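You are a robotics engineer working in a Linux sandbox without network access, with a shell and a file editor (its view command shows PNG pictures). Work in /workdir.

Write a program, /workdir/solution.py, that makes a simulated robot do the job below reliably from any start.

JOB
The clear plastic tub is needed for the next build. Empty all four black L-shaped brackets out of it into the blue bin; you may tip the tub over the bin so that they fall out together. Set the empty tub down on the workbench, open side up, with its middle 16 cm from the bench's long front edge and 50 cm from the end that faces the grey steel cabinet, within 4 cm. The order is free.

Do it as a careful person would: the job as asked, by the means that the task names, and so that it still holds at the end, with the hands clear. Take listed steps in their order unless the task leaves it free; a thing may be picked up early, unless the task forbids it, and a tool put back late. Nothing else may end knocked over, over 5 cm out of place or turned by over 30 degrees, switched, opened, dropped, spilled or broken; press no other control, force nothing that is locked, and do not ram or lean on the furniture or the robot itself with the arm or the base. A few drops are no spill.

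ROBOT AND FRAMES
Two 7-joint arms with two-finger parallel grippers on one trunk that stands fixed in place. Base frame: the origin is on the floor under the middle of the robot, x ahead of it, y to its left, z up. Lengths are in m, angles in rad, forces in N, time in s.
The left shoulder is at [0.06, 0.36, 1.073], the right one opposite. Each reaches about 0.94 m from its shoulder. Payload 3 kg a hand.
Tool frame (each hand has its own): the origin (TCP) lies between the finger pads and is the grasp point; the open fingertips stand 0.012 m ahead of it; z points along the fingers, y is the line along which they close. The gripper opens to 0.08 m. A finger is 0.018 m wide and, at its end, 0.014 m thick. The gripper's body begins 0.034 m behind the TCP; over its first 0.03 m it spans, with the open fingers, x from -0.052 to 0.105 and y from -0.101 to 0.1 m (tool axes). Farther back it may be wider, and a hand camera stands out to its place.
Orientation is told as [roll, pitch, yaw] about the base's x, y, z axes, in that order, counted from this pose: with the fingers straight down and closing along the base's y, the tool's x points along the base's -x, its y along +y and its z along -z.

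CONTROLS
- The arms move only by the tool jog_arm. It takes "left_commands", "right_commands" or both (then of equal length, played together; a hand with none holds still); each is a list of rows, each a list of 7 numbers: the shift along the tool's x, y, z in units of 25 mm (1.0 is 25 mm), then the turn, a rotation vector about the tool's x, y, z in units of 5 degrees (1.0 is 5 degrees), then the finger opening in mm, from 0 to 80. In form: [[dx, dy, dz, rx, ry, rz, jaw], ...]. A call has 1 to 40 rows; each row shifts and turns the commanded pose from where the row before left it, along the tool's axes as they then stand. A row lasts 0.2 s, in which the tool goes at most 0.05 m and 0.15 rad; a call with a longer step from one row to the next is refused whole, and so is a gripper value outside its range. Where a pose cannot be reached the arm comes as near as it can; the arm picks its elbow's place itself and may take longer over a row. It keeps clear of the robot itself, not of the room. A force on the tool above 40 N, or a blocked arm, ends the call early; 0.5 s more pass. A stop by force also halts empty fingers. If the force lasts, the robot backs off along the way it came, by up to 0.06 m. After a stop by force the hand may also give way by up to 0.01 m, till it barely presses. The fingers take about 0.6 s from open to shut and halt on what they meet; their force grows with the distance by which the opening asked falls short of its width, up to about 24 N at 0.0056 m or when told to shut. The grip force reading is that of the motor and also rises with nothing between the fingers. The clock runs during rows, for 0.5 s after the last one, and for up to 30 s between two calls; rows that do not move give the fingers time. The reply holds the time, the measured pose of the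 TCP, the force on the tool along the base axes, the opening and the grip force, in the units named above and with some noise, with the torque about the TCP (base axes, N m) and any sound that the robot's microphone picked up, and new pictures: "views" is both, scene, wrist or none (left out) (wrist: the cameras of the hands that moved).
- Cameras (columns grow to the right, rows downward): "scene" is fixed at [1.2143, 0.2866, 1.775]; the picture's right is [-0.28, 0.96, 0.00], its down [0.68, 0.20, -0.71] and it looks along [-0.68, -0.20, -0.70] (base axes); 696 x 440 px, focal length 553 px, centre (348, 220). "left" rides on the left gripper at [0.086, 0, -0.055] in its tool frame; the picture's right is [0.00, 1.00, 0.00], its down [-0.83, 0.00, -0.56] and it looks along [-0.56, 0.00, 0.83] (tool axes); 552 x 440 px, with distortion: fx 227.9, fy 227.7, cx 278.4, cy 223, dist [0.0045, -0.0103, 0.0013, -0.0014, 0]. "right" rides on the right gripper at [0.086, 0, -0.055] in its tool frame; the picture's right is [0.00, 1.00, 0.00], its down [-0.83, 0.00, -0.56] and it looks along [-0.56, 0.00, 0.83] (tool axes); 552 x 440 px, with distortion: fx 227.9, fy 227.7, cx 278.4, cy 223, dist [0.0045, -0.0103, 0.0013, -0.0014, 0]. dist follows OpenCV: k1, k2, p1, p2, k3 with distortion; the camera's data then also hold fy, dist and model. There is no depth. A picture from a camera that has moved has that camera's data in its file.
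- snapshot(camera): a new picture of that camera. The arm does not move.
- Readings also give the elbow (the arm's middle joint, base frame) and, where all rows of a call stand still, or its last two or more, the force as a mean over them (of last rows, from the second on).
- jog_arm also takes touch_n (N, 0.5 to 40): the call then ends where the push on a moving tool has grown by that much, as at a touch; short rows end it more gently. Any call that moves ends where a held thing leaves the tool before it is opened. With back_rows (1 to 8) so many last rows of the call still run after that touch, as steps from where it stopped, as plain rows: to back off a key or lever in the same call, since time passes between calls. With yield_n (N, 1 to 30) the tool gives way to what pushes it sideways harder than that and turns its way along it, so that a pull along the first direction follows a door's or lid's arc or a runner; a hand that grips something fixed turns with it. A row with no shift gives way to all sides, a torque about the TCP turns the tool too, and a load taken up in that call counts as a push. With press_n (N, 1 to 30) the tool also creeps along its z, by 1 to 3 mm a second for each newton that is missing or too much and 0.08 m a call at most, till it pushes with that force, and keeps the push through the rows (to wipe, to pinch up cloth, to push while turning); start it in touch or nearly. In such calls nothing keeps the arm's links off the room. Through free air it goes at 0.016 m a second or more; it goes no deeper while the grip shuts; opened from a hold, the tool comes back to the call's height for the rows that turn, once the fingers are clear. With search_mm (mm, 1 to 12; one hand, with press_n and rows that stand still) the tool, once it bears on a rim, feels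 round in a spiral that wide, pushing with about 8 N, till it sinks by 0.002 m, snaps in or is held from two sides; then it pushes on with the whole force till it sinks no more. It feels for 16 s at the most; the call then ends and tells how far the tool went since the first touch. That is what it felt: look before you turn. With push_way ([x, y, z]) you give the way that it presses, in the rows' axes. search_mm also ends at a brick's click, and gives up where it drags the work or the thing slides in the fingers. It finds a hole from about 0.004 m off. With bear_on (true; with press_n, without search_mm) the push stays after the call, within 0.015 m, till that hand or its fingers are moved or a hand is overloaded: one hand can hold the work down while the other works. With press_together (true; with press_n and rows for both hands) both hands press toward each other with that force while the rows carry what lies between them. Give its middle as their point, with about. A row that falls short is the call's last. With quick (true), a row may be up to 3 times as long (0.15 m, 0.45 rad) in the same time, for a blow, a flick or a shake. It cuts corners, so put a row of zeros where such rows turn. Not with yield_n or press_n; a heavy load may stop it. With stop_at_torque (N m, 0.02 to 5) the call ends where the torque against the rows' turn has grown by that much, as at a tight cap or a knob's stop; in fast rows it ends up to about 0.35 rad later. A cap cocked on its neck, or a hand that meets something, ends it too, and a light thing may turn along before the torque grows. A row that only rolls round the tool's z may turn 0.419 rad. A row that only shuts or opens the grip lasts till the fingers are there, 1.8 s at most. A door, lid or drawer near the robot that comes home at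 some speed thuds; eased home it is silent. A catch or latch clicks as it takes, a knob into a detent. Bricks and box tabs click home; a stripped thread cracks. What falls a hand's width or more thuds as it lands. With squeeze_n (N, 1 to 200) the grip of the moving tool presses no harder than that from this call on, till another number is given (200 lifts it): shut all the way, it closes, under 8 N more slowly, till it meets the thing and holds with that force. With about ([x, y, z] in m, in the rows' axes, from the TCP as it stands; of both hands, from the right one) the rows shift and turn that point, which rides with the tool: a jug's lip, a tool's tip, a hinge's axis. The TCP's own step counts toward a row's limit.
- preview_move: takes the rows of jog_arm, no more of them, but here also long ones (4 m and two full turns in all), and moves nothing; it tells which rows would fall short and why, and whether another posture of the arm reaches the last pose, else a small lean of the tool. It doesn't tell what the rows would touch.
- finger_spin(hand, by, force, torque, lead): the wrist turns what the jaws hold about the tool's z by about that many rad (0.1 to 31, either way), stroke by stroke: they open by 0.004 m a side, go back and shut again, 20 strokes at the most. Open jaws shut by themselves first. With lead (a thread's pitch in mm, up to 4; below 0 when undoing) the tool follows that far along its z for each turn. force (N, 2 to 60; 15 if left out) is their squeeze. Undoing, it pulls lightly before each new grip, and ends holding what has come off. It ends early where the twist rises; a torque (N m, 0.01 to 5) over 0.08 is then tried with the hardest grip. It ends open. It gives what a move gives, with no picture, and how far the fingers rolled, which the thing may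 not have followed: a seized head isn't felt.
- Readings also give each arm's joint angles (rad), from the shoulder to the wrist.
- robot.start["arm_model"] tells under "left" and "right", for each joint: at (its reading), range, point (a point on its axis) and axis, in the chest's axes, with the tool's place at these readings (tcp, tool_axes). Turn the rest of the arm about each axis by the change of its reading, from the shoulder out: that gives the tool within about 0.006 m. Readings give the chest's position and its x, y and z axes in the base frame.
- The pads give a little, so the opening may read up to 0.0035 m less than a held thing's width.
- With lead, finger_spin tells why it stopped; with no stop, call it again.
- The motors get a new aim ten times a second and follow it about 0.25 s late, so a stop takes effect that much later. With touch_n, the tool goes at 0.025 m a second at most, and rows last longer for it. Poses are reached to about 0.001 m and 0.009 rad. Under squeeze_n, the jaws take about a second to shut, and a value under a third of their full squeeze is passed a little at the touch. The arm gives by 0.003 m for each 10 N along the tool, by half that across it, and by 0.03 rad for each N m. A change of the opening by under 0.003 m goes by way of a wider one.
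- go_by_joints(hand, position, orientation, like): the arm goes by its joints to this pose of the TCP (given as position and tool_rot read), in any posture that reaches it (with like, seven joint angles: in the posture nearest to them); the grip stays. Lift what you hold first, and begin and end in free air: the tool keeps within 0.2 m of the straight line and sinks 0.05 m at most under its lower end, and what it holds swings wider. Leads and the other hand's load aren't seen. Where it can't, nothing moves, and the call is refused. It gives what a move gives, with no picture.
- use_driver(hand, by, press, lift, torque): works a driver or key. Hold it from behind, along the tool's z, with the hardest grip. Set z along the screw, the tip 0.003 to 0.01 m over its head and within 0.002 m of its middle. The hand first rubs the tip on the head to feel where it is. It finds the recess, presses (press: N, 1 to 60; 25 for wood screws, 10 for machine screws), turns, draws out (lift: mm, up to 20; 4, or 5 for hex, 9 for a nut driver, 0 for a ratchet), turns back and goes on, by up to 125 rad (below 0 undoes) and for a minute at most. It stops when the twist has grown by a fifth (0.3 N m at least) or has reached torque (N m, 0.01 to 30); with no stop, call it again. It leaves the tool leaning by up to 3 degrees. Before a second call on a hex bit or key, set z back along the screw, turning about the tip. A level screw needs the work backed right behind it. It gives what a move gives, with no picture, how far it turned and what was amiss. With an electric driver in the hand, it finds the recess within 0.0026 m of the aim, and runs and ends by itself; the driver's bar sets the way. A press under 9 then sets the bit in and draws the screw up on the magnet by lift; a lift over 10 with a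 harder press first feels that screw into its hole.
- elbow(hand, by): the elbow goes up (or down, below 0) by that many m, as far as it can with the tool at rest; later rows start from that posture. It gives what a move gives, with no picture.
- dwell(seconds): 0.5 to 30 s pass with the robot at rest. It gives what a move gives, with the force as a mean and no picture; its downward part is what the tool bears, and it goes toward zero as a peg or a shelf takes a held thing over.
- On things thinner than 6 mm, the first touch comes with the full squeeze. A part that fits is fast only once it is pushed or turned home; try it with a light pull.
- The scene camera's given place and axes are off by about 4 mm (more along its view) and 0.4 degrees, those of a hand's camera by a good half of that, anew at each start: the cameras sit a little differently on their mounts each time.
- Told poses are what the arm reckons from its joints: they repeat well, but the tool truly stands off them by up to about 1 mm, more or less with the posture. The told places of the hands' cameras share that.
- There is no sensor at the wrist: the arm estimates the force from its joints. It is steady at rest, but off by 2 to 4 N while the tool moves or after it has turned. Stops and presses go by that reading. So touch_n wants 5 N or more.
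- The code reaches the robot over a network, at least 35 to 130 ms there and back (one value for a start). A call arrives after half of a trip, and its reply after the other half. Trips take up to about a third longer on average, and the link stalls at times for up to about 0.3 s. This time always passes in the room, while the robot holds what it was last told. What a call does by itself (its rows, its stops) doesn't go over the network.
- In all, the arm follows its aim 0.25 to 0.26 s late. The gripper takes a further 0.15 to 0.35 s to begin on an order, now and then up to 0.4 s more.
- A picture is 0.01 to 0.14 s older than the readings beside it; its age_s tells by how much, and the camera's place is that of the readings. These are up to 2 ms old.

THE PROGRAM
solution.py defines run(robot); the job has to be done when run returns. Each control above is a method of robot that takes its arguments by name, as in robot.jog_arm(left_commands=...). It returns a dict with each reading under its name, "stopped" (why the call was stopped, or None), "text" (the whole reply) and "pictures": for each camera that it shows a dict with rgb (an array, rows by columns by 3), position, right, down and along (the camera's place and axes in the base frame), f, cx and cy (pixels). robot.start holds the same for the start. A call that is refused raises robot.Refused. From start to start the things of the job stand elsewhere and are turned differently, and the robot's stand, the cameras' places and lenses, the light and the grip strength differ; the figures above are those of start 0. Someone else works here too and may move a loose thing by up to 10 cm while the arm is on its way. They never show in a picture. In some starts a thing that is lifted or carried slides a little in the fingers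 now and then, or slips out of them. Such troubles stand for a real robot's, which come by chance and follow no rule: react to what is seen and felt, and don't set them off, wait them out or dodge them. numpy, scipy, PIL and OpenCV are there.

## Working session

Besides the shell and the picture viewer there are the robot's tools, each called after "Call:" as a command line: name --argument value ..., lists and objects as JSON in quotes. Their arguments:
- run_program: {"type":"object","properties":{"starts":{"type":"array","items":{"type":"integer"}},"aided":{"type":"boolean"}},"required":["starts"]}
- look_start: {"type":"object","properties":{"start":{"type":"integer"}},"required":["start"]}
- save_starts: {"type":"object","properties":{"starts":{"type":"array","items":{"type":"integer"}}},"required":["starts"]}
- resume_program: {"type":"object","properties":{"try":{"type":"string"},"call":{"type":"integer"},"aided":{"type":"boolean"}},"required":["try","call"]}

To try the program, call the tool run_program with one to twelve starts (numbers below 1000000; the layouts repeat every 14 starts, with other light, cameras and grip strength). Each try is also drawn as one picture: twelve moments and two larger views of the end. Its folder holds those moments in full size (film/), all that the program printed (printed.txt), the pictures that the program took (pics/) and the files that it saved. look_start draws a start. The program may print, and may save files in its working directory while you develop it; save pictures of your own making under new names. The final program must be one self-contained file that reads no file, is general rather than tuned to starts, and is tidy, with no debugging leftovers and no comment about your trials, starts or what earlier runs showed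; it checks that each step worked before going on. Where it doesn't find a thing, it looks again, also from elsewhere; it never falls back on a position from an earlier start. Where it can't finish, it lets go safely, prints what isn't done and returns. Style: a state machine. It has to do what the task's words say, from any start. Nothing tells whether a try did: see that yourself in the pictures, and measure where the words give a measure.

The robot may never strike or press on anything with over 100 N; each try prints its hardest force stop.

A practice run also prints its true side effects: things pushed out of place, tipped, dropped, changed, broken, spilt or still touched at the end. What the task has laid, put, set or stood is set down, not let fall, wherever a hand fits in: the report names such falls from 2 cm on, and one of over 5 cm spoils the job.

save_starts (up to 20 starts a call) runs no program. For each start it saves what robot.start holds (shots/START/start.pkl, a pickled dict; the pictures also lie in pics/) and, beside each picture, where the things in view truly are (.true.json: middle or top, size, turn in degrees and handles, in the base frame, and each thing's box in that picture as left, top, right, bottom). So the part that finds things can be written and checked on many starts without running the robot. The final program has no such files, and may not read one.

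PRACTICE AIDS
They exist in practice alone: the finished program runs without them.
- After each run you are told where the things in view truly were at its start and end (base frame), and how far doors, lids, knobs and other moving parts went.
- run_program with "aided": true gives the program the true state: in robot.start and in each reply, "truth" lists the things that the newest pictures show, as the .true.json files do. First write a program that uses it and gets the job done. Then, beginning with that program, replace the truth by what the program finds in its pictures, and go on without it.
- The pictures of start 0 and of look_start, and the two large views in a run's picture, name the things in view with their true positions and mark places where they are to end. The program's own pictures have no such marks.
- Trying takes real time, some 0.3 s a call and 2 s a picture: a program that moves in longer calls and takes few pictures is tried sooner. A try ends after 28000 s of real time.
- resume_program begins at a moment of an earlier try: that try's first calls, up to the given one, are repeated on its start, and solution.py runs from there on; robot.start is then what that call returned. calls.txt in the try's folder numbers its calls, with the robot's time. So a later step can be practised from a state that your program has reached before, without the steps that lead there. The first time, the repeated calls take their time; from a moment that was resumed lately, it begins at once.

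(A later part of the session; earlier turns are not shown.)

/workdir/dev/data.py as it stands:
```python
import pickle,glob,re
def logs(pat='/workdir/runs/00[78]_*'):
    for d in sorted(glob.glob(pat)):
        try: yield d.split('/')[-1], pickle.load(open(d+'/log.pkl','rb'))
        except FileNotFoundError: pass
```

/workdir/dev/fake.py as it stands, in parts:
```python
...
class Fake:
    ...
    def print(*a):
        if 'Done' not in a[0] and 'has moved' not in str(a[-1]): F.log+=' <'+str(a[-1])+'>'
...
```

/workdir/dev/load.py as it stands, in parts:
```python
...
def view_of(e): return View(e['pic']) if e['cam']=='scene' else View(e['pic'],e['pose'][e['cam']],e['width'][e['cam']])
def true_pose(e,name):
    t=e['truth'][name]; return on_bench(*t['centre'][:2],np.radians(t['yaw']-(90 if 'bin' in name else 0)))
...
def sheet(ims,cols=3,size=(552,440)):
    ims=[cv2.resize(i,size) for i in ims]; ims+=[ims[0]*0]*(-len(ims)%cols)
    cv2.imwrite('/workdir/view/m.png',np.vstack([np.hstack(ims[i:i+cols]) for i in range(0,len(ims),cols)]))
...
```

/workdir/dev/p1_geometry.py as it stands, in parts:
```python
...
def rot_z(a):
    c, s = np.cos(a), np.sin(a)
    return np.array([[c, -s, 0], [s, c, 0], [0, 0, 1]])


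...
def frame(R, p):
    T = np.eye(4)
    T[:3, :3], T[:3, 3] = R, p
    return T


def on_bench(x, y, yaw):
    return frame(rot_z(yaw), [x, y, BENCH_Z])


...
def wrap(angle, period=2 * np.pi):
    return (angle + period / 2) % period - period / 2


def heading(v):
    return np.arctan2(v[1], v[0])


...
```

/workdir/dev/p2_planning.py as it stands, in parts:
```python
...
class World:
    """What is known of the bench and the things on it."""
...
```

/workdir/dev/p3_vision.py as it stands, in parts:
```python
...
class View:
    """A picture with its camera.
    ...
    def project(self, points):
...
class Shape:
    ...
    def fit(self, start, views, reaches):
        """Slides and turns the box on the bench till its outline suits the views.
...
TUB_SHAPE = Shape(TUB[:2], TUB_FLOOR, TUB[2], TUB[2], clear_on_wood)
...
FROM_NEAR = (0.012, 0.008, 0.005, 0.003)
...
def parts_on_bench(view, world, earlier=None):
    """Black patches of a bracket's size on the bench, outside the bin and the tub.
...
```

Call:
run_program --starts '[124,125,126,127,128,129,130,131,132,133,134,135]'

```text
start 124: the program ran to its end; ended at 119 s after 64 calls; force stops 0; side effects: none; picture: runs/042_start124/film.png
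truly, at the start (base frame, m): short camera bracket middle [0.723, 0.231, 0.917], turned 36.0 degrees; parts bin middle [0.791, -0.03, 0.962], turned -93.0 degrees; long camera bracket middle [0.787, 0.278, 0.917], turned 36.0 degrees; tiny camera bracket middle [0.756, 0.32, 0.917], turned 36.0 degrees; medium camera bracket middle [0.692, 0.273, 0.917], turned 36.0 degrees; clear parts tub middle [0.74, 0.275, 0.926], turned 36.0 degrees; workbench front strip top [0.74, 0.07, 0.9], turned -90.0 degrees
truly, at the end (base frame, m): short camera bracket middle [0.773, -0.07, 0.913], turned -83.0 degrees; parts bin middle [0.791, -0.03, 0.962], turned -93.0 degrees; long camera bracket middle [0.87, -0.02, 0.917], turned -2.0 degrees; tiny camera bracket middle [0.813, -0.007, 0.916], turned 175.0 degrees; medium camera bracket middle [0.78, -0.042, 0.914], turned 150.0 degrees; clear parts tub middle [0.754, -0.274, 0.926], turned 0.0 degrees; workbench front strip top [0.74, 0.07, 0.9], turned -90.0 degrees
truly, parts that move: bench scale tare button slides from 0 (shut) to 2 (open) mm: -0 at the start, -0 to -0 on the way, -0 at the end; shrink sleeve slides from -12 (shut) to 76 (open) mm: -0 at the start, -0 to -0 on the way, -0 at the end
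Done: the tub is emptied into the bin and stands at its place; no bracket shows on the bench.

start 125: the program ran to its end; ended at 125 s after 66 calls; force stops 0; side effects: none; picture: runs/042_start125/film.png
truly, at the start (base frame, m): short camera bracket middle [0.664, 0.328, 0.917], turned -163.0 degrees; parts bin middle [0.718, 0.005, 0.962], turned 167.0 degrees; long camera bracket middle [0.587, 0.304, 0.917], turned -163.0 degrees; tiny camera bracket middle [0.603, 0.255, 0.917], turned -163.0 degrees; medium camera bracket middle [0.679, 0.278, 0.917], turned -163.0 degrees; clear parts tub middle [0.633, 0.292, 0.926], turned -163.0 degrees
truly, at the end (base frame, m): short camera bracket middle [0.708, 0.044, 0.919], turned 46.0 degrees; parts bin middle [0.718, 0.005, 0.962], turned 167.0 degrees; long camera bracket middle [0.743, 0.038, 0.917], turned 139.0 degrees; tiny camera bracket middle [0.672, -0.02, 0.917], turned -59.0 degrees; medium camera bracket middle [0.742, 0.055, 0.915], turned -73.0 degrees; clear parts tub middle [0.71, -0.268, 0.926], turned 180.0 degrees; workbench front strip top [0.69, 0.07, 0.9], turned -90.0 degrees
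truly, parts that move: bench scale tare button slides from 0 (shut) to 2 (open) mm: -0 at the start, -0 to -0 on the way, -0 at the end; shrink sleeve slides from -12 (shut) to 76 (open) mm: -0 at the start, -0 to -0 on the way, -0 at the end
Done: the tub is emptied into the bin and stands at its place; no bracket shows on the bench.

start 126: the program ran to its end; ended at 124 s after 66 calls; force stops 0; side effects: none; picture: runs/042_start126/film.png
truly, at the start (base frame, m): short camera bracket middle [0.692, 0.337, 0.917], turned -140.0 degrees; parts bin middle [0.713, 0.057, 0.962], turned 78.0 degrees; long camera bracket middle [0.631, 0.285, 0.917], turned -140.0 degrees; tiny camera bracket middle [0.665, 0.245, 0.917], turned -140.0 degrees; medium camera bracket middle [0.726, 0.297, 0.917], turned -140.0 degrees; clear parts tub middle [0.678, 0.292, 0.926], turned -140.0 degrees; workbench front strip top [0.69, 0.07, 0.9], turned -90.0 degrees
truly, at the end (base frame, m): short camera bracket middle [0.786, 0.083, 0.917], turned 61.0 degrees; parts bin middle [0.713, 0.057, 0.962], turned 78.0 degrees; long camera bracket middle [0.694, 0.004, 0.934], turned 117.0 degrees; tiny camera bracket middle [0.673, 0.013, 0.921], turned 169.0 degrees; medium camera bracket middle [0.74, 0.083, 0.917], turned 80.0 degrees; clear parts tub middle [0.712, -0.268, 0.926], turned -90.0 degrees; workbench front strip top [0.69, 0.07, 0.9], turned -90.0 degrees
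truly, parts that move: bench scale tare button slides from 0 (shut) to 2 (open) mm: -0 at the start, -0 to -0 on the way, -0 at the end; outer jig screw turns from 0 (shut) to 612 (open) degrees: 0 at the start, 0 to 0 on the way, 0 at the end; shrink sleeve slides from -12 (shut) to 76 (open) mm: -0 at the start, -0 to -0 on the way, -0 at the end
Done: the tub is emptied into the bin and stands at its place; no bracket shows on the bench.

start 127: the program ran to its end; ended at 118 s after 64 calls; force stops 0; side effects: none; picture: runs/042_start127/film.png
truly, at the start (base frame, m): short camera bracket middle [0.733, 0.275, 0.917], turned 19.0 degrees; parts bin middle [0.829, -0.018, 0.962], turned 2.0 degrees; long camera bracket middle [0.809, 0.301, 0.917], turned 19.0 degrees; tiny camera bracket middle [0.792, 0.35, 0.917], turned 19.0 degrees; medium camera bracket middle [0.717, 0.325, 0.917], turned 19.0 degrees; clear parts tub middle [0.763, 0.312, 0.926], turned 19.0 degrees; workbench front strip top [0.74, 0.07, 0.9], turned -90.0 degrees
truly, at the end (base frame, m): short camera bracket middle [0.845, -0.086, 0.917], turned 92.0 degrees; parts bin middle [0.828, -0.019, 0.962], turned 2.0 degrees; tiny camera bracket middle [0.804, -0.109, 0.917], turned 52.0 degrees; clear parts tub middle [0.762, -0.272, 0.926], turned 0.0 degrees; workbench front strip top [0.74, 0.07, 0.9], turned -90.0 degrees
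truly, parts that move: bench scale tare button slides from 0 (shut) to 2 (open) mm: -0 at the start, -0 to -0 on the way, -0 at the end; shrink sleeve slides from -12 (shut) to 76 (open) mm: -0 at the start, -0 to -0 on the way, -0 at the end
Done: the tub is emptied into the bin and stands at its place; no bracket shows on the bench.

start 128: the program ran to its end; ended at 136 s after 74 calls; force stops 0; side effects: none; picture: runs/042_start128/film.png
truly, at the start (base frame, m): short camera bracket middle [0.669, 0.294, 0.917], turned -82.0 degrees; parts bin middle [0.686, -0.05, 0.962], turned -96.0 degrees; long camera bracket middle [0.681, 0.215, 0.917], turned -82.0 degrees; tiny camera bracket middle [0.733, 0.222, 0.917], turned -82.0 degrees; medium camera bracket middle [0.721, 0.301, 0.917], turned -82.0 degrees; clear parts tub middle [0.7, 0.258, 0.926], turned -82.0 degrees; workbench front strip top [0.64, 0.07, 0.9], turned -90.0 degrees
truly, at the end (base frame, m): short camera bracket middle [0.596, -0.05, 0.919], turned 55.0 degrees; parts bin middle [0.686, -0.05, 0.962], turned -96.0 degrees; long camera bracket middle [0.618, -0.072, 0.917], turned 55.0 degrees; tiny camera bracket middle [0.669, -0.066, 0.916], turned 153.0 degrees; medium camera bracket middle [0.682, -0.003, 0.917], turned 174.0 degrees; clear parts tub middle [0.644, -0.275, 0.926], turned 165.0 degrees; workbench front strip top [0.64, 0.07, 0.9], turned -90.0 degrees
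truly, parts that move: bench scale tare button slides from 0 (shut) to 2 (open) mm: -0 at the start, -0 to -0 on the way, -0 at the end; shrink sleeve slides from -12 (shut) to 76 (open) mm: -0 at the start, -0 to -0 on the way, -0 at the end; near jig screw turns from 0 (shut) to 612 (open) degrees: 0 at the start, 0 to 0 on the way, 0 at the end
Done: the tub is emptied into the bin and stands at its place; no bracket shows on the bench.

start 129: the program ran to its end; ended at 167 s after 93 calls; force stops 0; side effects: none; picture: runs/042_start129/film.png
truly, at the start (base frame, m): short camera bracket middle [0.608, 0.321, 0.917], turned -91.0 degrees; parts bin middle [0.634, -0.026, 0.962], turned 14.0 degrees; long camera bracket middle [0.608, 0.241, 0.917], turned -90.0 degrees; tiny camera bracket middle [0.66, 0.241, 0.917], turned -91.0 degrees; medium camera bracket middle [0.66, 0.321, 0.917], turned -90.0 degrees; clear parts tub middle [0.633, 0.281, 0.926], turned -90.0 degrees; workbench front strip top [0.64, 0.02, 0.9], turned -90.0 degrees
truly, at the end (base frame, m): short camera bracket middle [0.581, 0.031, 0.917], turned -5.0 degrees; parts bin middle [0.634, -0.026, 0.962], turned 14.0 degrees; long camera bracket middle [0.596, 0.047, 0.919], turned 142.0 degrees; tiny camera bracket middle [0.658, -0.021, 0.916], turned -111.0 degrees; medium camera bracket middle [0.596, -0.03, 0.919], turned -35.0 degrees; clear parts tub middle [0.659, -0.32, 0.926], turned 75.0 degrees; workbench front strip top [0.64, 0.02, 0.9], turned -90.0 degrees
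truly, parts that move: bench scale tare button slides from 0 (shut) to 2 (open) mm: -0 at the start, -0 to -0 on the way, -0 at the end; near jig screw turns from 0 (shut) to 612 (open) degrees: 0 at the start, 0 to 0 on the way, 0 at the end; outer jig screw turns from 0 (shut) to 612 (open) degrees: 0 at the start, 0 to 0 on the way, 0 at the end; shrink sleeve slides from -12 (shut) to 76 (open) mm: -0 at the start, -0 to -0 on the way, -0 at the end
Trouble: the tub has moved
Done: the tub is emptied into the bin and stands at its place; no bracket shows on the bench.

start 130: the program ran to its end; ended at 122 s after 66 calls; force stops 0; side effects: none; picture: runs/042_start130/film.png
truly, at the start (base frame, m): short camera bracket middle [0.681, 0.244, 0.917], turned 99.0 degrees; parts bin middle [0.728, 0.074, 0.962], turned 90.0 degrees; long camera bracket middle [0.669, 0.323, 0.917], turned 99.0 degrees; tiny camera bracket middle [0.617, 0.315, 0.917], turned 99.0 degrees; medium camera bracket middle [0.629, 0.236, 0.917], turned 99.0 degrees; clear parts tub middle [0.65, 0.28, 0.926], turned 99.0 degrees; workbench front strip top [0.69, 0.07, 0.9], turned -90.0 degrees
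truly, at the end (base frame, m): short camera bracket middle [0.801, 0.064, 0.917], turned -77.0 degrees; parts bin middle [0.728, 0.074, 0.962], turned 90.0 degrees; long camera bracket middle [0.711, 0.065, 0.917], turned -69.0 degrees; medium camera bracket middle [0.719, 0.071, 0.921], turned 170.0 degrees; clear parts tub middle [0.713, -0.269, 0.926], turned -180.0 degrees; workbench front strip top [0.69, 0.07, 0.9], turned -90.0 degrees
truly, parts that move: bench scale tare button slides from 0 (shut) to 2 (open) mm: -0 at the start, -0 to -0 on the way, -0 at the end; shrink sleeve slides from -12 (shut) to 76 (open) mm: -0 at the start, -0 to -0 on the way, -0 at the end; outer jig screw turns from 0 (shut) to 612 (open) degrees: 0 at the start, 0 to 0 on the way, 0 at the end
Done: the tub is emptied into the bin and stands at its place; no bracket shows on the bench.

start 131: the program ran to its end; ended at 159 s after 92 calls; force stops 0; side effects: none; picture: runs/042_start131/film.png
truly, at the start (base frame, m): short camera bracket middle [0.609, 0.196, 0.917], turned 0.0 degrees; parts bin middle [0.708, 0.013, 0.962], turned -104.0 degrees; long camera bracket middle [0.689, 0.196, 0.917], turned 0.0 degrees; tiny camera bracket middle [0.689, 0.248, 0.917], turned 0.0 degrees; medium camera bracket middle [0.609, 0.248, 0.917], turned 0.0 degrees; clear parts tub middle [0.649, 0.221, 0.926], turned 0.0 degrees; workbench front strip top [0.69, 0.07, 0.9], turned -90.0 degrees
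truly, at the end (base frame, m): short camera bracket middle [0.652, -0.01, 0.919], turned 10.0 degrees; parts bin middle [0.708, 0.013, 0.962], turned -104.0 degrees; long camera bracket middle [0.678, 0.031, 0.917], turned 3.0 degrees; tiny camera bracket middle [0.765, -0.047, 0.917], turned -77.0 degrees; clear parts tub middle [0.706, -0.268, 0.926], turned 0.0 degrees; workbench front strip top [0.69, 0.07, 0.9], turned -90.0 degrees
truly, parts that move: bench scale tare button slides from 0 (shut) to 2 (open) mm: -0 at the start, -0 to -0 on the way, -0 at the end; shrink sleeve slides from -12 (shut) to 76 (open) mm: -0 at the start, -0 to -0 on the way, -0 at the end
Trouble: the fingers did not get round the tub's wall
Trouble: the fingers did not get round the tub's wall
Done: the tub is emptied into the bin and stands at its place; no bracket shows on the bench.

start 132: the program ran to its end; ended at 86 s after 47 calls; force stops 0; side effects: none; picture: runs/042_start132/film.png
truly, at the start (base frame, m): short camera bracket middle [0.696, 0.298, 0.917], turned 2.0 degrees; parts bin middle [0.684, 0.015, 0.962], turned 63.0 degrees; long camera bracket middle [0.776, 0.3, 0.917], turned 2.0 degrees; tiny camera bracket middle [0.774, 0.352, 0.917], turned 2.0 degrees; medium camera bracket middle [0.694, 0.35, 0.917], turned 2.0 degrees; clear parts tub middle [0.735, 0.324, 0.926], turned 2.0 degrees; workbench front strip top [0.69, 0.12, 0.9], turned -90.0 degrees
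truly, at the end (base frame, m): short camera bracket middle [0.668, 0.088, 0.919], turned 3.0 degrees; parts bin middle [0.684, 0.015, 0.962], turned 63.0 degrees; long camera bracket middle [0.741, -0.032, 0.912], turned -142.0 degrees; tiny camera bracket middle [0.608, 0.039, 0.917], turned 149.0 degrees; medium camera bracket middle [0.719, 0.039, 0.917], turned 104.0 degrees; clear parts tub middle [0.698, -0.222, 0.926], turned -15.0 degrees; workbench front strip top [0.69, 0.12, 0.9], turned -90.0 degrees
truly, parts that move: bench scale tare button slides from 0 (shut) to 2 (open) mm: -0 at the start, -0 to -0 on the way, -0 at the end; near jig screw turns from 0 (shut) to 612 (open) degrees: 0 at the start, 0 to 0 on the way, 0 at the end; shrink sleeve slides from -12 (shut) to 76 (open) mm: -0 at the start, -0 to -0 on the way, -0 at the end
Done: the tub is emptied into the bin and stands at its place; no bracket shows on the bench.

start 133: the program ran to its end; ended at 544 s after 312 calls; force stops 0; side effects: none; picture: runs/042_start133/film.png
truly, at the start (base frame, m): short camera bracket middle [0.666, 0.307, 0.917], turned -54.0 degrees; parts bin middle [0.75, 0.01, 0.962], turned -100.0 degrees; long camera bracket middle [0.714, 0.243, 0.917], turned -54.0 degrees; tiny camera bracket middle [0.755, 0.274, 0.917], turned -54.0 degrees; medium camera bracket middle [0.708, 0.338, 0.917], turned -54.0 degrees; clear parts tub middle [0.71, 0.29, 0.926], turned -54.0 degrees; workbench front strip top [0.74, 0.12, 0.9], turned -90.0 degrees
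truly, at the end (base frame, m): short camera bracket middle [0.744, -0.014, 0.917], turned 44.0 degrees; parts bin middle [0.75, 0.01, 0.962], turned -100.0 degrees; clear parts tub middle [0.758, -0.218, 0.926], turned 0.0 degrees; workbench front strip top [0.74, 0.12, 0.9], turned -90.0 degrees
truly, parts that move: bench scale tare button slides from 0 (shut) to 2 (open) mm: -0 at the start, -0 to -0 on the way, -0 at the end; shrink sleeve slides from -12 (shut) to 76 (open) mm: -0 at the start, -0 to -0 on the way, -0 at the end
Trouble: the right hand lost its hold
Trouble: the right hand lost its hold
Trouble: the fingers missed the bracket
Trouble: the fingers missed the bracket
Trouble: the fingers missed the bracket
Trouble: the fingers missed the bracket
Trouble: the fingers missed the bracket
Trouble: the fingers missed the bracket
Trouble: the fingers missed the bracket
Trouble: the fingers missed the bracket
Trouble: the fingers missed the bracket
Not done: not all brackets were seen to be in the bin.
Not done: the tub does not stand at its place.

start 134: the program ran to its end; ended at 119 s after 64 calls; force stops 0; side effects: none; picture: runs/042_start134/film.png
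truly, at the start (base frame, m): short camera bracket middle [0.719, 0.304, 0.917], turned -148.0 degrees; parts bin middle [0.696, -0.007, 0.962], turned 119.0 degrees; long camera bracket middle [0.651, 0.262, 0.917], turned -148.0 degrees; tiny camera bracket middle [0.678, 0.218, 0.917], turned -148.0 degrees; medium camera bracket middle [0.746, 0.26, 0.917], turned -148.0 degrees; clear parts tub middle [0.698, 0.262, 0.926], turned -148.0 degrees; workbench front strip top [0.69, 0.07, 0.9], turned -90.0 degrees
truly, at the end (base frame, m): short camera bracket middle [0.656, 0.034, 0.919], turned 135.0 degrees; parts bin middle [0.696, -0.007, 0.962], turned 119.0 degrees; long camera bracket middle [0.769, 0.018, 0.917], turned -19.0 degrees; tiny camera bracket middle [0.758, 0.064, 0.916], turned 157.0 degrees; clear parts tub middle [0.708, -0.265, 0.926], turned -165.0 degrees; workbench front strip top [0.69, 0.07, 0.9], turned -90.0 degrees
truly, parts that move: bench scale tare button slides from 0 (shut) to 2 (open) mm: -0 at the start, -0 to -0 on the way, -0 at the end; shrink sleeve slides from -12 (shut) to 76 (open) mm: -0 at the start, -0 to -0 on the way, -0 at the end
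Done: the tub is emptied into the bin and stands at its place; no bracket shows on the bench.

start 135: the program ran to its end; ended at 130 s after 77 calls; force stops 0; side effects: none; picture: runs/042_start135/film.png
truly, at the start (base frame, m): short camera bracket middle [0.825, 0.246, 0.917], turned 86.0 degrees; parts bin middle [0.824, -0.029, 0.962], turned -7.0 degrees; long camera bracket middle [0.831, 0.326, 0.917], turned 86.0 degrees; tiny camera bracket middle [0.779, 0.33, 0.917], turned 86.0 degrees; medium camera bracket middle [0.773, 0.25, 0.917], turned 86.0 degrees; clear parts tub middle [0.803, 0.288, 0.926], turned 86.0 degrees; workbench front strip top [0.74, 0.07, 0.9], turned -90.0 degrees
truly, at the end (base frame, m): short camera bracket middle [0.823, -0.051, 0.919], turned 7.0 degrees; parts bin middle [0.824, -0.029, 0.962], turned -7.0 degrees; tiny camera bracket middle [0.873, 0.058, 0.917], turned -145.0 degrees; clear parts tub middle [0.759, -0.27, 0.926], turned 180.0 degrees; workbench front strip top [0.74, 0.07, 0.9], turned -90.0 degrees
truly, parts that move: bench scale tare button slides from 0 (shut) to 2 (open) mm: -0 at the start, -0 to -0 on the way, -0 at the end; shrink sleeve slides from -12 (shut) to 76 (open) mm: -0 at the start, -0 to -0 on the way, -0 at the end
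Trouble: the fingers did not get round the tub's wall
Done: the tub is emptied into the bin and stands at its place; no bracket shows on the bench.
```

View /workdir/runs/042_start133/film.png

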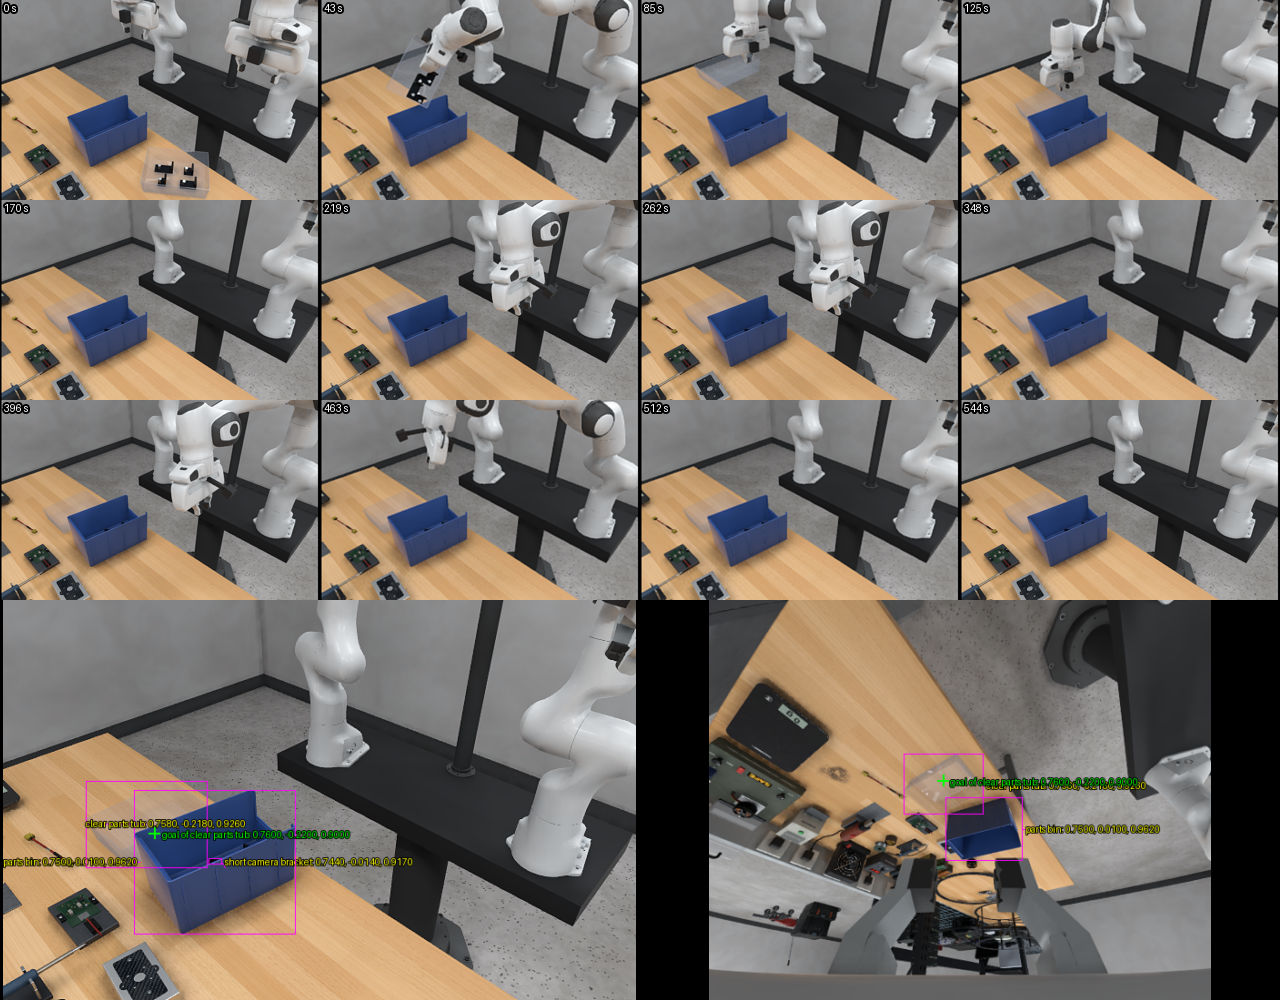

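```bash
cd /workdir/runs/042_start133; sed -n 1,135p calls.txt | cut -c1-150; ls pics | grep png | tr '\n' ' '
```

```text
1 3.8 s jog_arm
2 3.9 s preview_move
3 8.5 s jog_arm
4 8.6 s snapshot
5 15.6 s jog_arm
6 15.7 s preview_move
7 20.3 s jog_arm
8 20.3 s snapshot
9 20.4 s snapshot
10 22.8 s preview_move
11 22.9 s snapshot
12 26.2 s jog_arm
13 26.3 s snapshot
14 28.1 s jog_arm
15 28.1 s snapshot
16 31.3 s jog_arm
17 31.4 s snapshot
18 32.8 s jog_arm
19 32.8 s snapshot
20 35.0 s jog_arm
21 35.0 s snapshot
22 35.3 s preview_move
23 38.6 s jog_arm
24 38.7 s snapshot
25 42.7 s jog_arm
26 42.7 s snapshot
27 49.7 s jog_arm
28 49.7 s preview_move
29 54.2 s jog_arm
30 54.3 s snapshot
31 55.0 s preview_move
32 58.4 s jog_arm
33 59.7 s jog_arm
34 63.9 s jog_arm
35 65.3 s jog_arm
36 67.2 s jog_arm
37 67.3 s snapshot
38 72.8 s jog_arm
39 72.8 s preview_move
40 76.4 s jog_arm
41 76.5 s snapshot
42 78.2 s jog_arm
43 78.3 s snapshot
44 81.5 s jog_arm
45 81.5 s snapshot
46 82.9 s jog_arm
47 82.9 s snapshot
48 85.1 s jog_arm
49 85.2 s preview_move
50 88.6 s jog_arm
51 90.0 s jog_arm
52 91.1 s jog_arm
53 91.2 s preview_move
54 93.8 s jog_arm
55 93.8 s snapshot
56 93.9 s snapshot
57 95.1 s preview_move
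58 98.5 s jog_arm
59 98.5 s snapshot
60 100.3 s jog_arm
61 100.3 s snapshot
62 103.5 s jog_arm
63 103.5 s snapshot
64 105.1 s jog_arm
65 105.2 s snapshot
66 107.3 s jog_arm
67 107.4 s preview_move
68 110.8 s jog_arm
69 112.3 s jog_arm
70 113.7 s jog_arm
71 115.6 s jog_arm
72 115.7 s preview_move
73 118.3 s jog_arm
74 118.3 s snapshot
75 118.4 s snapshot
76 119.6 s preview_move
77 122.9 s jog_arm
78 123.0 s snapshot
79 124.7 s jog_arm
80 124.8 s snapshot
81 128.0 s jog_arm
82 128.0 s snapshot
83 129.4 s jog_arm
84 129.4 s snapshot
85 131.6 s jog_arm
86 131.7 s preview_move
87 135.1 s jog_arm
88 136.6 s jog_arm
89 140.7 s jog_arm
90 142.0 s jog_arm
91 144.2 s jog_arm
92 144.2 s snapshot
93 148.0 s jog_arm
94 148.1 s preview_move
95 154.6 s jog_arm
96 154.7 s snapshot
97 160.1 s jog_arm
98 160.1 s preview_move
99 164.7 s jog_arm
100 164.7 s snapshot
101 164.8 s snapshot
102 169.7 s jog_arm
103 169.7 s snapshot
104 170.3 s preview_move
105 172.8 s jog_arm
106 172.9 s snapshot
107 173.4 s snapshot
108 174.1 s preview_move
109 178.4 s jog_arm
110 182.7 s jog_arm
111 184.3 s jog_arm
112 186.0 s jog_arm
113 188.6 s jog_arm
114 188.6 s preview_move
115 191.2 s jog_arm
116 191.2 s snapshot
117 191.3 s snapshot
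118 192.1 s preview_move
119 196.8 s jog_arm
120 196.8 s snapshot
121 197.9 s preview_move
122 200.5 s jog_arm
123 200.5 s snapshot
124 205.9 s jog_arm
125 205.9 s preview_move
126 210.5 s jog_arm
127 210.5 s snapshot
128 210.6 s snapshot
129 215.6 s jog_arm
130 215.7 s snapshot
131 216.3 s preview_move
132 218.8 s jog_arm
133 218.9 s snapshot
134 219.4 s snapshot
135 220.1 s preview_move
000_left.png 000_right.png 000_scene.png 005_right.png 010_left.png 011_right.png 014_right.png 016_left.png 019_left.png 021_left.png 023_left.png 026_left.png 029_left.png 032_right.png 037_right.png 046_left.png 051_right.png 054_right.png 056_right.png 058_right.png 068_right.png 069_left.png 073_right.png 075_right.png 077_right.png 080_right.png 091_right.png 092_left.png 095_right.png 098_right.png 100_right.png 102_right.png 112_right.png 117_left.png 122_right.png 123_left.png 126_scene.png 129_left.png 130_scene.png 140_left.png 141_right.png 145_left.png 148_left.png 153_right.png 154_left.png 156_scene.png 159_left.png 160_scene.png 170_left.png 171_right.png 174_left.png 179_right.png 180_left.png 182_scene.png 185_left.png 186_scene.png 196_left.png 197_right.png 200_left.png 203_left.png 208_right.png 209_left.png 211_scene.png 214_left.png 215_scene.png 225_left.png 226_right.png 229_left.png 233_right.png 234_left.png 237_scene.png 240_left.png 241_scene.png 250_left.png 251_right.png 255_left.png 259_right.png 260_left.png 263_scene.png 266_left.png 267_scene.png 276_left.png 277_right.png 281_left.png 285_right.png 286_left.png 288_scene.png 291_left.png 292_scene.png 301_left.png 302_right.png 306_left.png 310_right.png 311_left.png 313_scene.png 316_left.png 317_scene.png 326_left.png 327_right.png 330_left.png 335_right.png 336_left.png 338_scene.png 341_left.png 342_scene.png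 
```

```bash
cd /workdir/dev; cat > dbg14.py <<'E'
from load import *
from PIL import Image
def pic(run,name):
    j=json.load(open(f'/workdir/runs/{run}/pics/{name}.json')); j=dict(j); j['rgb']=np.array(Image.open(f'/workdir/runs/{run}/pics/{name}.png').convert('RGB')); return j
if __name__=='__main__':
    r='042_start133'
    print(json.load(open(f'/workdir/runs/{r}/pics/126_scene.json')))
    w=World(); w.bench=on_bench(.60,-.72,0); w.bin=on_bench(.75,.01,np.radians(-190)); w.tub=on_bench(.758,-.218,0)
    a,b=pic(r,'000_scene'),pic(r,'126_scene'); A,B=View(a),View(b)
    im=np.ascontiguousarray(b['rgb'][...,::-1])
    for d in (0,-.004,-.008,-.012):
        w.bench=on_bench(.60+d,-.72,0)
        P=parts_on_bench(B,w,A); print(d,[(p.mean(0).round(3),len(p),np.ptp(p,axis=0).round(3)) for p in P])
        for p in P:
            for uv in B.project(p): cv2.circle(im,tuple(np.round(uv).astype(int).tolist()),0,(0,0,255),-1)
    sheet([np.ascontiguousarray(a['rgb'][...,::-1]),im,np.ascontiguousarray(pic(r,'129_left')['rgb'][...,::-1])],2,(696,440))
E
python3 dbg14.py
```

```text
{'position': [1.1308, 0.6162, 1.5664], 'right': [-0.6901, 0.7237, 0.0], 'down': [0.4094, 0.3904, -0.8246], 'along': [-0.5968, -0.5691, -0.5657], 'f': 556.5, 'cx': 348.0, 'cy': 220.0, 'age_s': 0.09}
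0 []
-0.004 [(array([0.606, 0.321, 0.908]), 92, array([0.002, 0.1  , 0.   ]))]
-0.008 [(array([0.604, 0.319, 0.908]), 196, array([0.006, 0.102, 0.   ]))]
-0.012 [(array([0.602, 0.318, 0.908]), 302, array([0.01 , 0.106, 0.   ]))]
```

View /workdir/view/m.png

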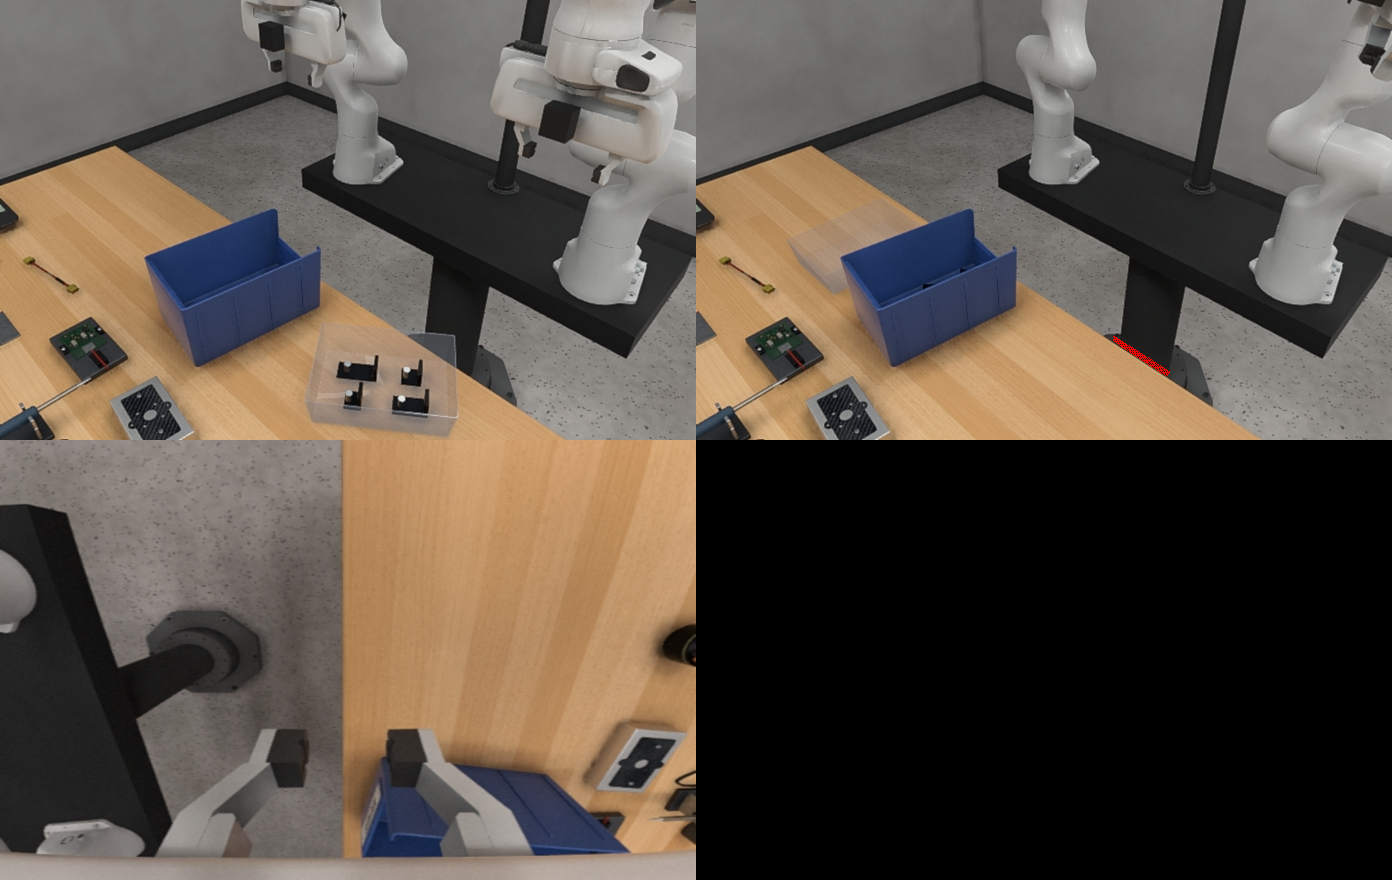

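```bash
cd /workdir/runs; for r in 042_start131 042_start135; do echo $r; awk '{printf "%s:%s:%s ", $1,$2,substr($4,1,1)}' $r/calls.txt; echo; ls $r/pics | grep png | tr '\n' ' '; echo; done; cat 042_start131/pics/019_left.json
```

```text
042_start131
1:3.8:j 2:3.9:p 3:8.5:j 4:8.6:s 5:15.7:j 6:15.8:p 7:20.4:j 8:20.4:s 9:20.5:s 10:22.3:p 11:22.4:s 12:25.8:j 13:25.9:s 14:27.7:j 15:27.7:s 16:30.8:j 17:31.9:j 18:34.3:j 19:34.4:p 20:37.1:j 21:37.2:s 22:37.2:s 23:39.0:p 24:39.1:s 25:42.5:j 26:42.6:s 27:44.4:j 28:44.4:s 29:47.4:j 30:48.5:j 31:50.9:j 32:51.0:p 33:53.6:j 34:53.6:s 35:53.7:s 36:55.3:p 37:55.4:s 38:61.6:j 39:61.7:s 40:63.5:j 41:63.5:s 42:66.7:j 43:66.8:s 44:68.2:j 45:68.3:s 46:70.5:j 47:70.5:s 48:70.8:p 49:74.1:j 50:74.2:s 51:78.2:j 52:78.3:s 53:85.3:j 54:85.3:p 55:89.5:j 56:89.6:s 57:90.4:p 58:93.8:j 59:95.3:j 60:99.4:j 61:100.8:j 62:102.9:j 63:103.0:s 64:106.9:j 65:107.0:p 66:113.1:j 67:113.2:s 68:115.0:j 69:115.1:s 70:118.3:j 71:118.4:s 72:119.8:j 73:119.9:s 74:122.0:j 75:122.2:p 76:128.3:j 77:129.9:j 78:134.0:j 79:135.4:j 80:137.5:j 81:137.6:s 82:141.4:j 83:141.5:p 84:146.1:j 85:146.2:s 86:151.6:j 87:151.7:p 88:154.2:j 89:154.3:s 90:154.4:s 91:159.4:j 92:159.4:s 
000_left.png 000_right.png 000_scene.png 005_right.png 010_left.png 011_right.png 014_right.png 016_left.png 019_left.png 026_left.png 027_right.png 029_right.png 032_left.png 034_left.png 042_left.png 043_right.png 045_right.png 048_left.png 050_left.png 053_left.png 055_left.png 057_left.png 061_left.png 063_right.png 068_right.png 077_left.png 083_right.png 085_right.png 087_right.png 090_right.png 100_right.png 105_left.png 110_right.png 111_left.png 113_scene.png 
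042_start135
1:3.8:j 2:3.9:p 3:8.4:j 4:8.5:s 5:15.6:j 6:15.7:p 7:20.2:j 8:20.2:s 9:20.3:s 10:22.3:p 11:22.4:s 12:25.7:j 13:25.8:s 14:27.6:j 15:27.6:s 16:30.7:j 17:31.8:j 18:34.2:j 19:34.2:p 20:37.0:j 21:37.1:s 22:37.2:s 23:38.9:p 24:39.0:s 25:42.4:j 26:42.4:s 27:44.0:j 28:44.0:s 29:47.2:j 30:47.3:s 31:48.6:j 32:48.7:s 33:50.7:j 34:50.7:s 35:50.9:p 36:57.1:j 37:57.1:s 38:61.1:j 39:61.2:s 40:68.1:j 41:68.2:p 42:72.7:j 43:72.8:s 44:73.5:p 45:76.8:j 46:78.6:j 47:82.5:j 48:83.9:j 49:86.0:j 50:86.1:s 51:90.0:j 52:90.0:p 53:96.3:j 54:96.3:s 55:98.1:j 56:98.2:s 57:101.3:j 58:101.4:s 59:102.8:j 60:102.8:s 61:105.0:j 62:105.1:p 63:108.4:j 64:110.0:j 65:114.0:j 66:115.3:j 67:117.5:j 68:117.5:s 69:117.6:p 70:120.2:j 71:120.2:s 72:120.3:p 73:123.1:j 74:123.2:s 75:123.2:s 76:129.8:j 77:129.8:s 
000_left.png 000_right.png 000_scene.png 005_right.png 010_left.png 011_right.png 014_right.png 016_left.png 019_left.png 026_left.png 027_right.png 029_right.png 032_left.png 034_left.png 036_left.png 039_left.png 041_left.png 045_left.png 047_right.png 052_right.png 062_left.png 068_right.png 070_right.png 072_right.png 075_right.png 085_right.png 088_right.png 092_right.png 093_left.png 096_scene.png 
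{"position": [0.5514, 0.3085, 1.0339], "right": [0.9951, 0.0059, 0.0985], "down": [-0.0505, -0.8276, 0.5591], "along": [0.0848, -0.5613, -0.8232], "f": 227.9, "cx": 278.4, "cy": 223.0, "fy": 227.7, "dist": [0.0045, -0.0103, 0.0013, -0.0014, 0], "model": "radial", "age_s": 0.029}
```

```bash
cd /workdir/dev; python3 - <<'E'
from dbg14 import *
ims=[np.ascontiguousarray(pic(r,n)['rgb'][...,::-1]) for r,n in [('042_start131','019_left'),('042_start131','034_left'),('042_start131','050_left'),('042_start135','019_left'),('042_start135','034_left'),('042_start135','036_left')]]
sheet(ims,3)
E
```

```text
(no output)
```

View /workdir/view/m.png

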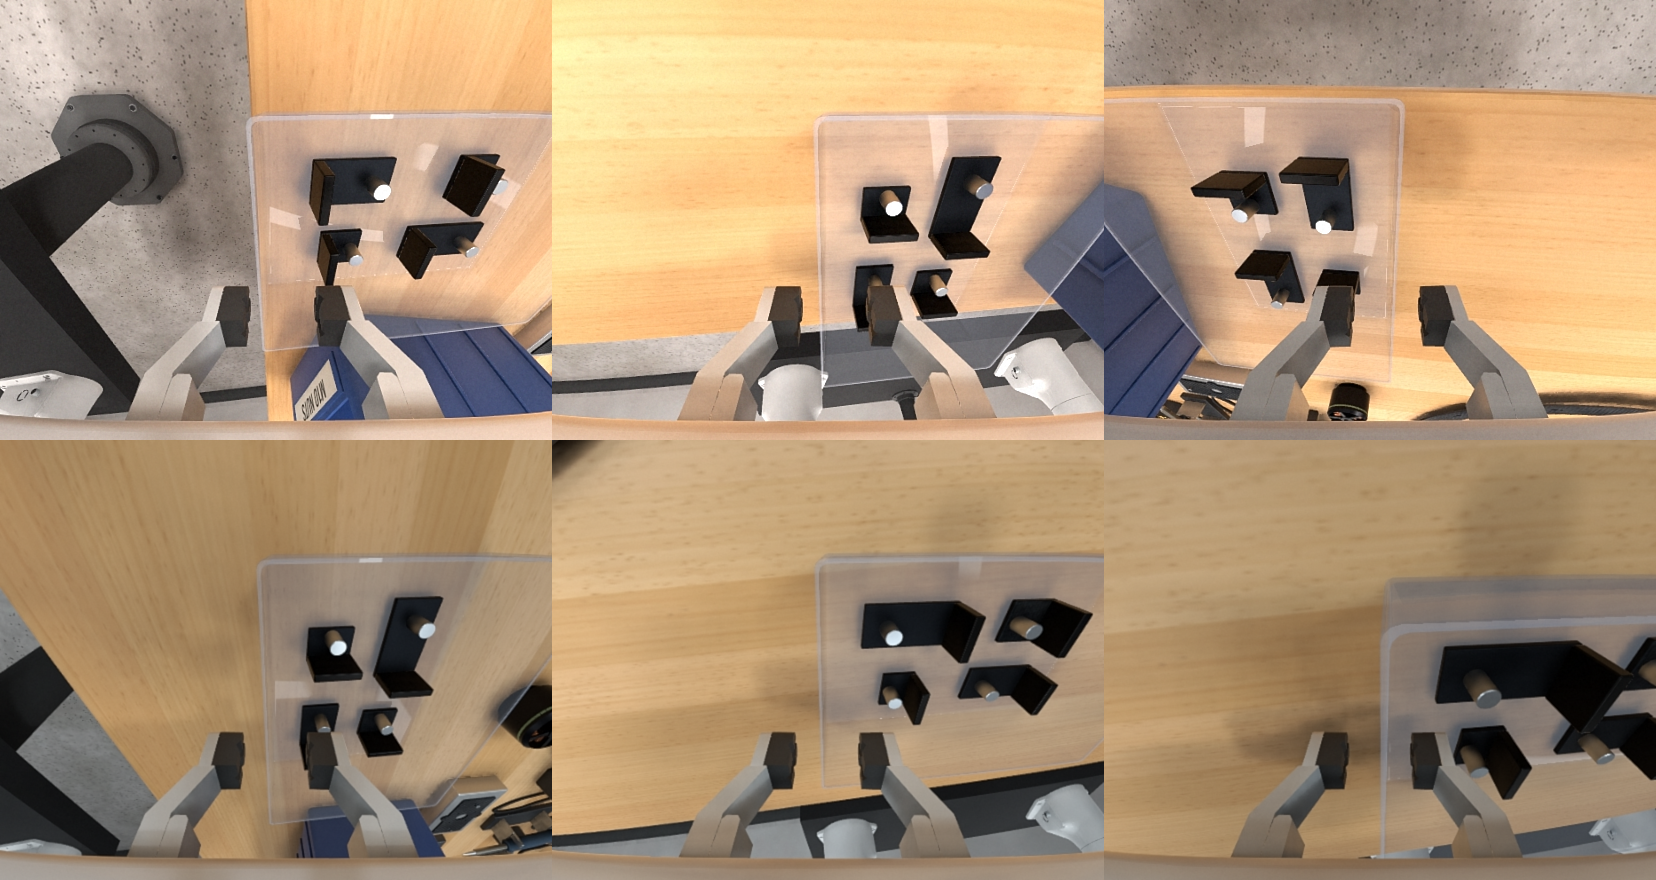

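```bash
cd /workdir/dev; cat > dbg15.py <<'E'
from load import *
import glob
res=[]
for f in sorted(glob.glob('/workdir/runs/0[12]*/log.pkl')):
    if any(k in f for k in ('028','029')): continue
    L=pickle.load(open(f,'rb')); prev=None
    for e in L:
        if e['tag']=='take' and prev is not None and prev['tag']=='reach' and e.get('est') and e['est']['tub'] is not None and 'clear parts tub' in e['fresh']:
            G=true_pose(e,'clear parts tub'); T=e['est']['tub']; P=e['pose'][e['cam']]
            if np.linalg.norm((G-T)[:2,3])<.015:
                v=view_of(e); fit=TUB_SHAPE.fit(T,[v],FROM_NEAR[1:])
                y=P[:3,1]*np.sign(P[:3,1]@(P[:3,3]-T[:3,3]))
                if abs(wrap(heading(G[:3,0])-heading(T[:3,0])))>1.5: G=G@frame(rot_z(np.pi),[0,0,0])
                lat=lambda U:1000*y@((U@e['pinch'])[:3,3]-(G@e['pinch'])[:3,3])
                res.append((lat(T),lat(fit.pose),fit.share,fit.support))
        prev=e
r=np.array(res); print(len(r)); np.set_printoptions(precision=1,suppress=True,linewidth=150)
for k in (0,1): print('mean',r[:,k].mean().round(2),'sd',r[:,k].std().round(2),np.percentile(r[:,k],[0,2,10,50,90,98,100]))
print(np.percentile(r[:,2]*100,[0,5,50]),np.percentile(r[:,3],[0,5,50]))
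print(r[np.argsort(-np.abs(r[:,1]))[:8]]*[1,1,100,1])
E
OMP_NUM_THREADS=1 python3 dbg15.py
```

```text
118
mean -0.7 sd 2.57 [-6.9 -4.7 -3.9 -0.7  2.6  3.8  5.9]
mean -0.69 sd 2.39 [-6.7 -5.4 -3.5 -0.6  2.7  4.1  4.9]
[ 85.6  98.  100. ] [ 2.  13.  22.1]
[[ -4.9  -6.7  97.6  17. ]
 [ -2.5  -6.1 100.    3. ]
 [ -2.2  -5.6  96.2   3. ]
 [ -1.2  -5.  100.    2. ]
 [  5.9   4.9 100.   19. ]
 [  3.1   4.4  96.9  24.1]
 [  4.2   4.2 100.   21.6]
 [  4.1   3.9  99.1  20.9]]
```

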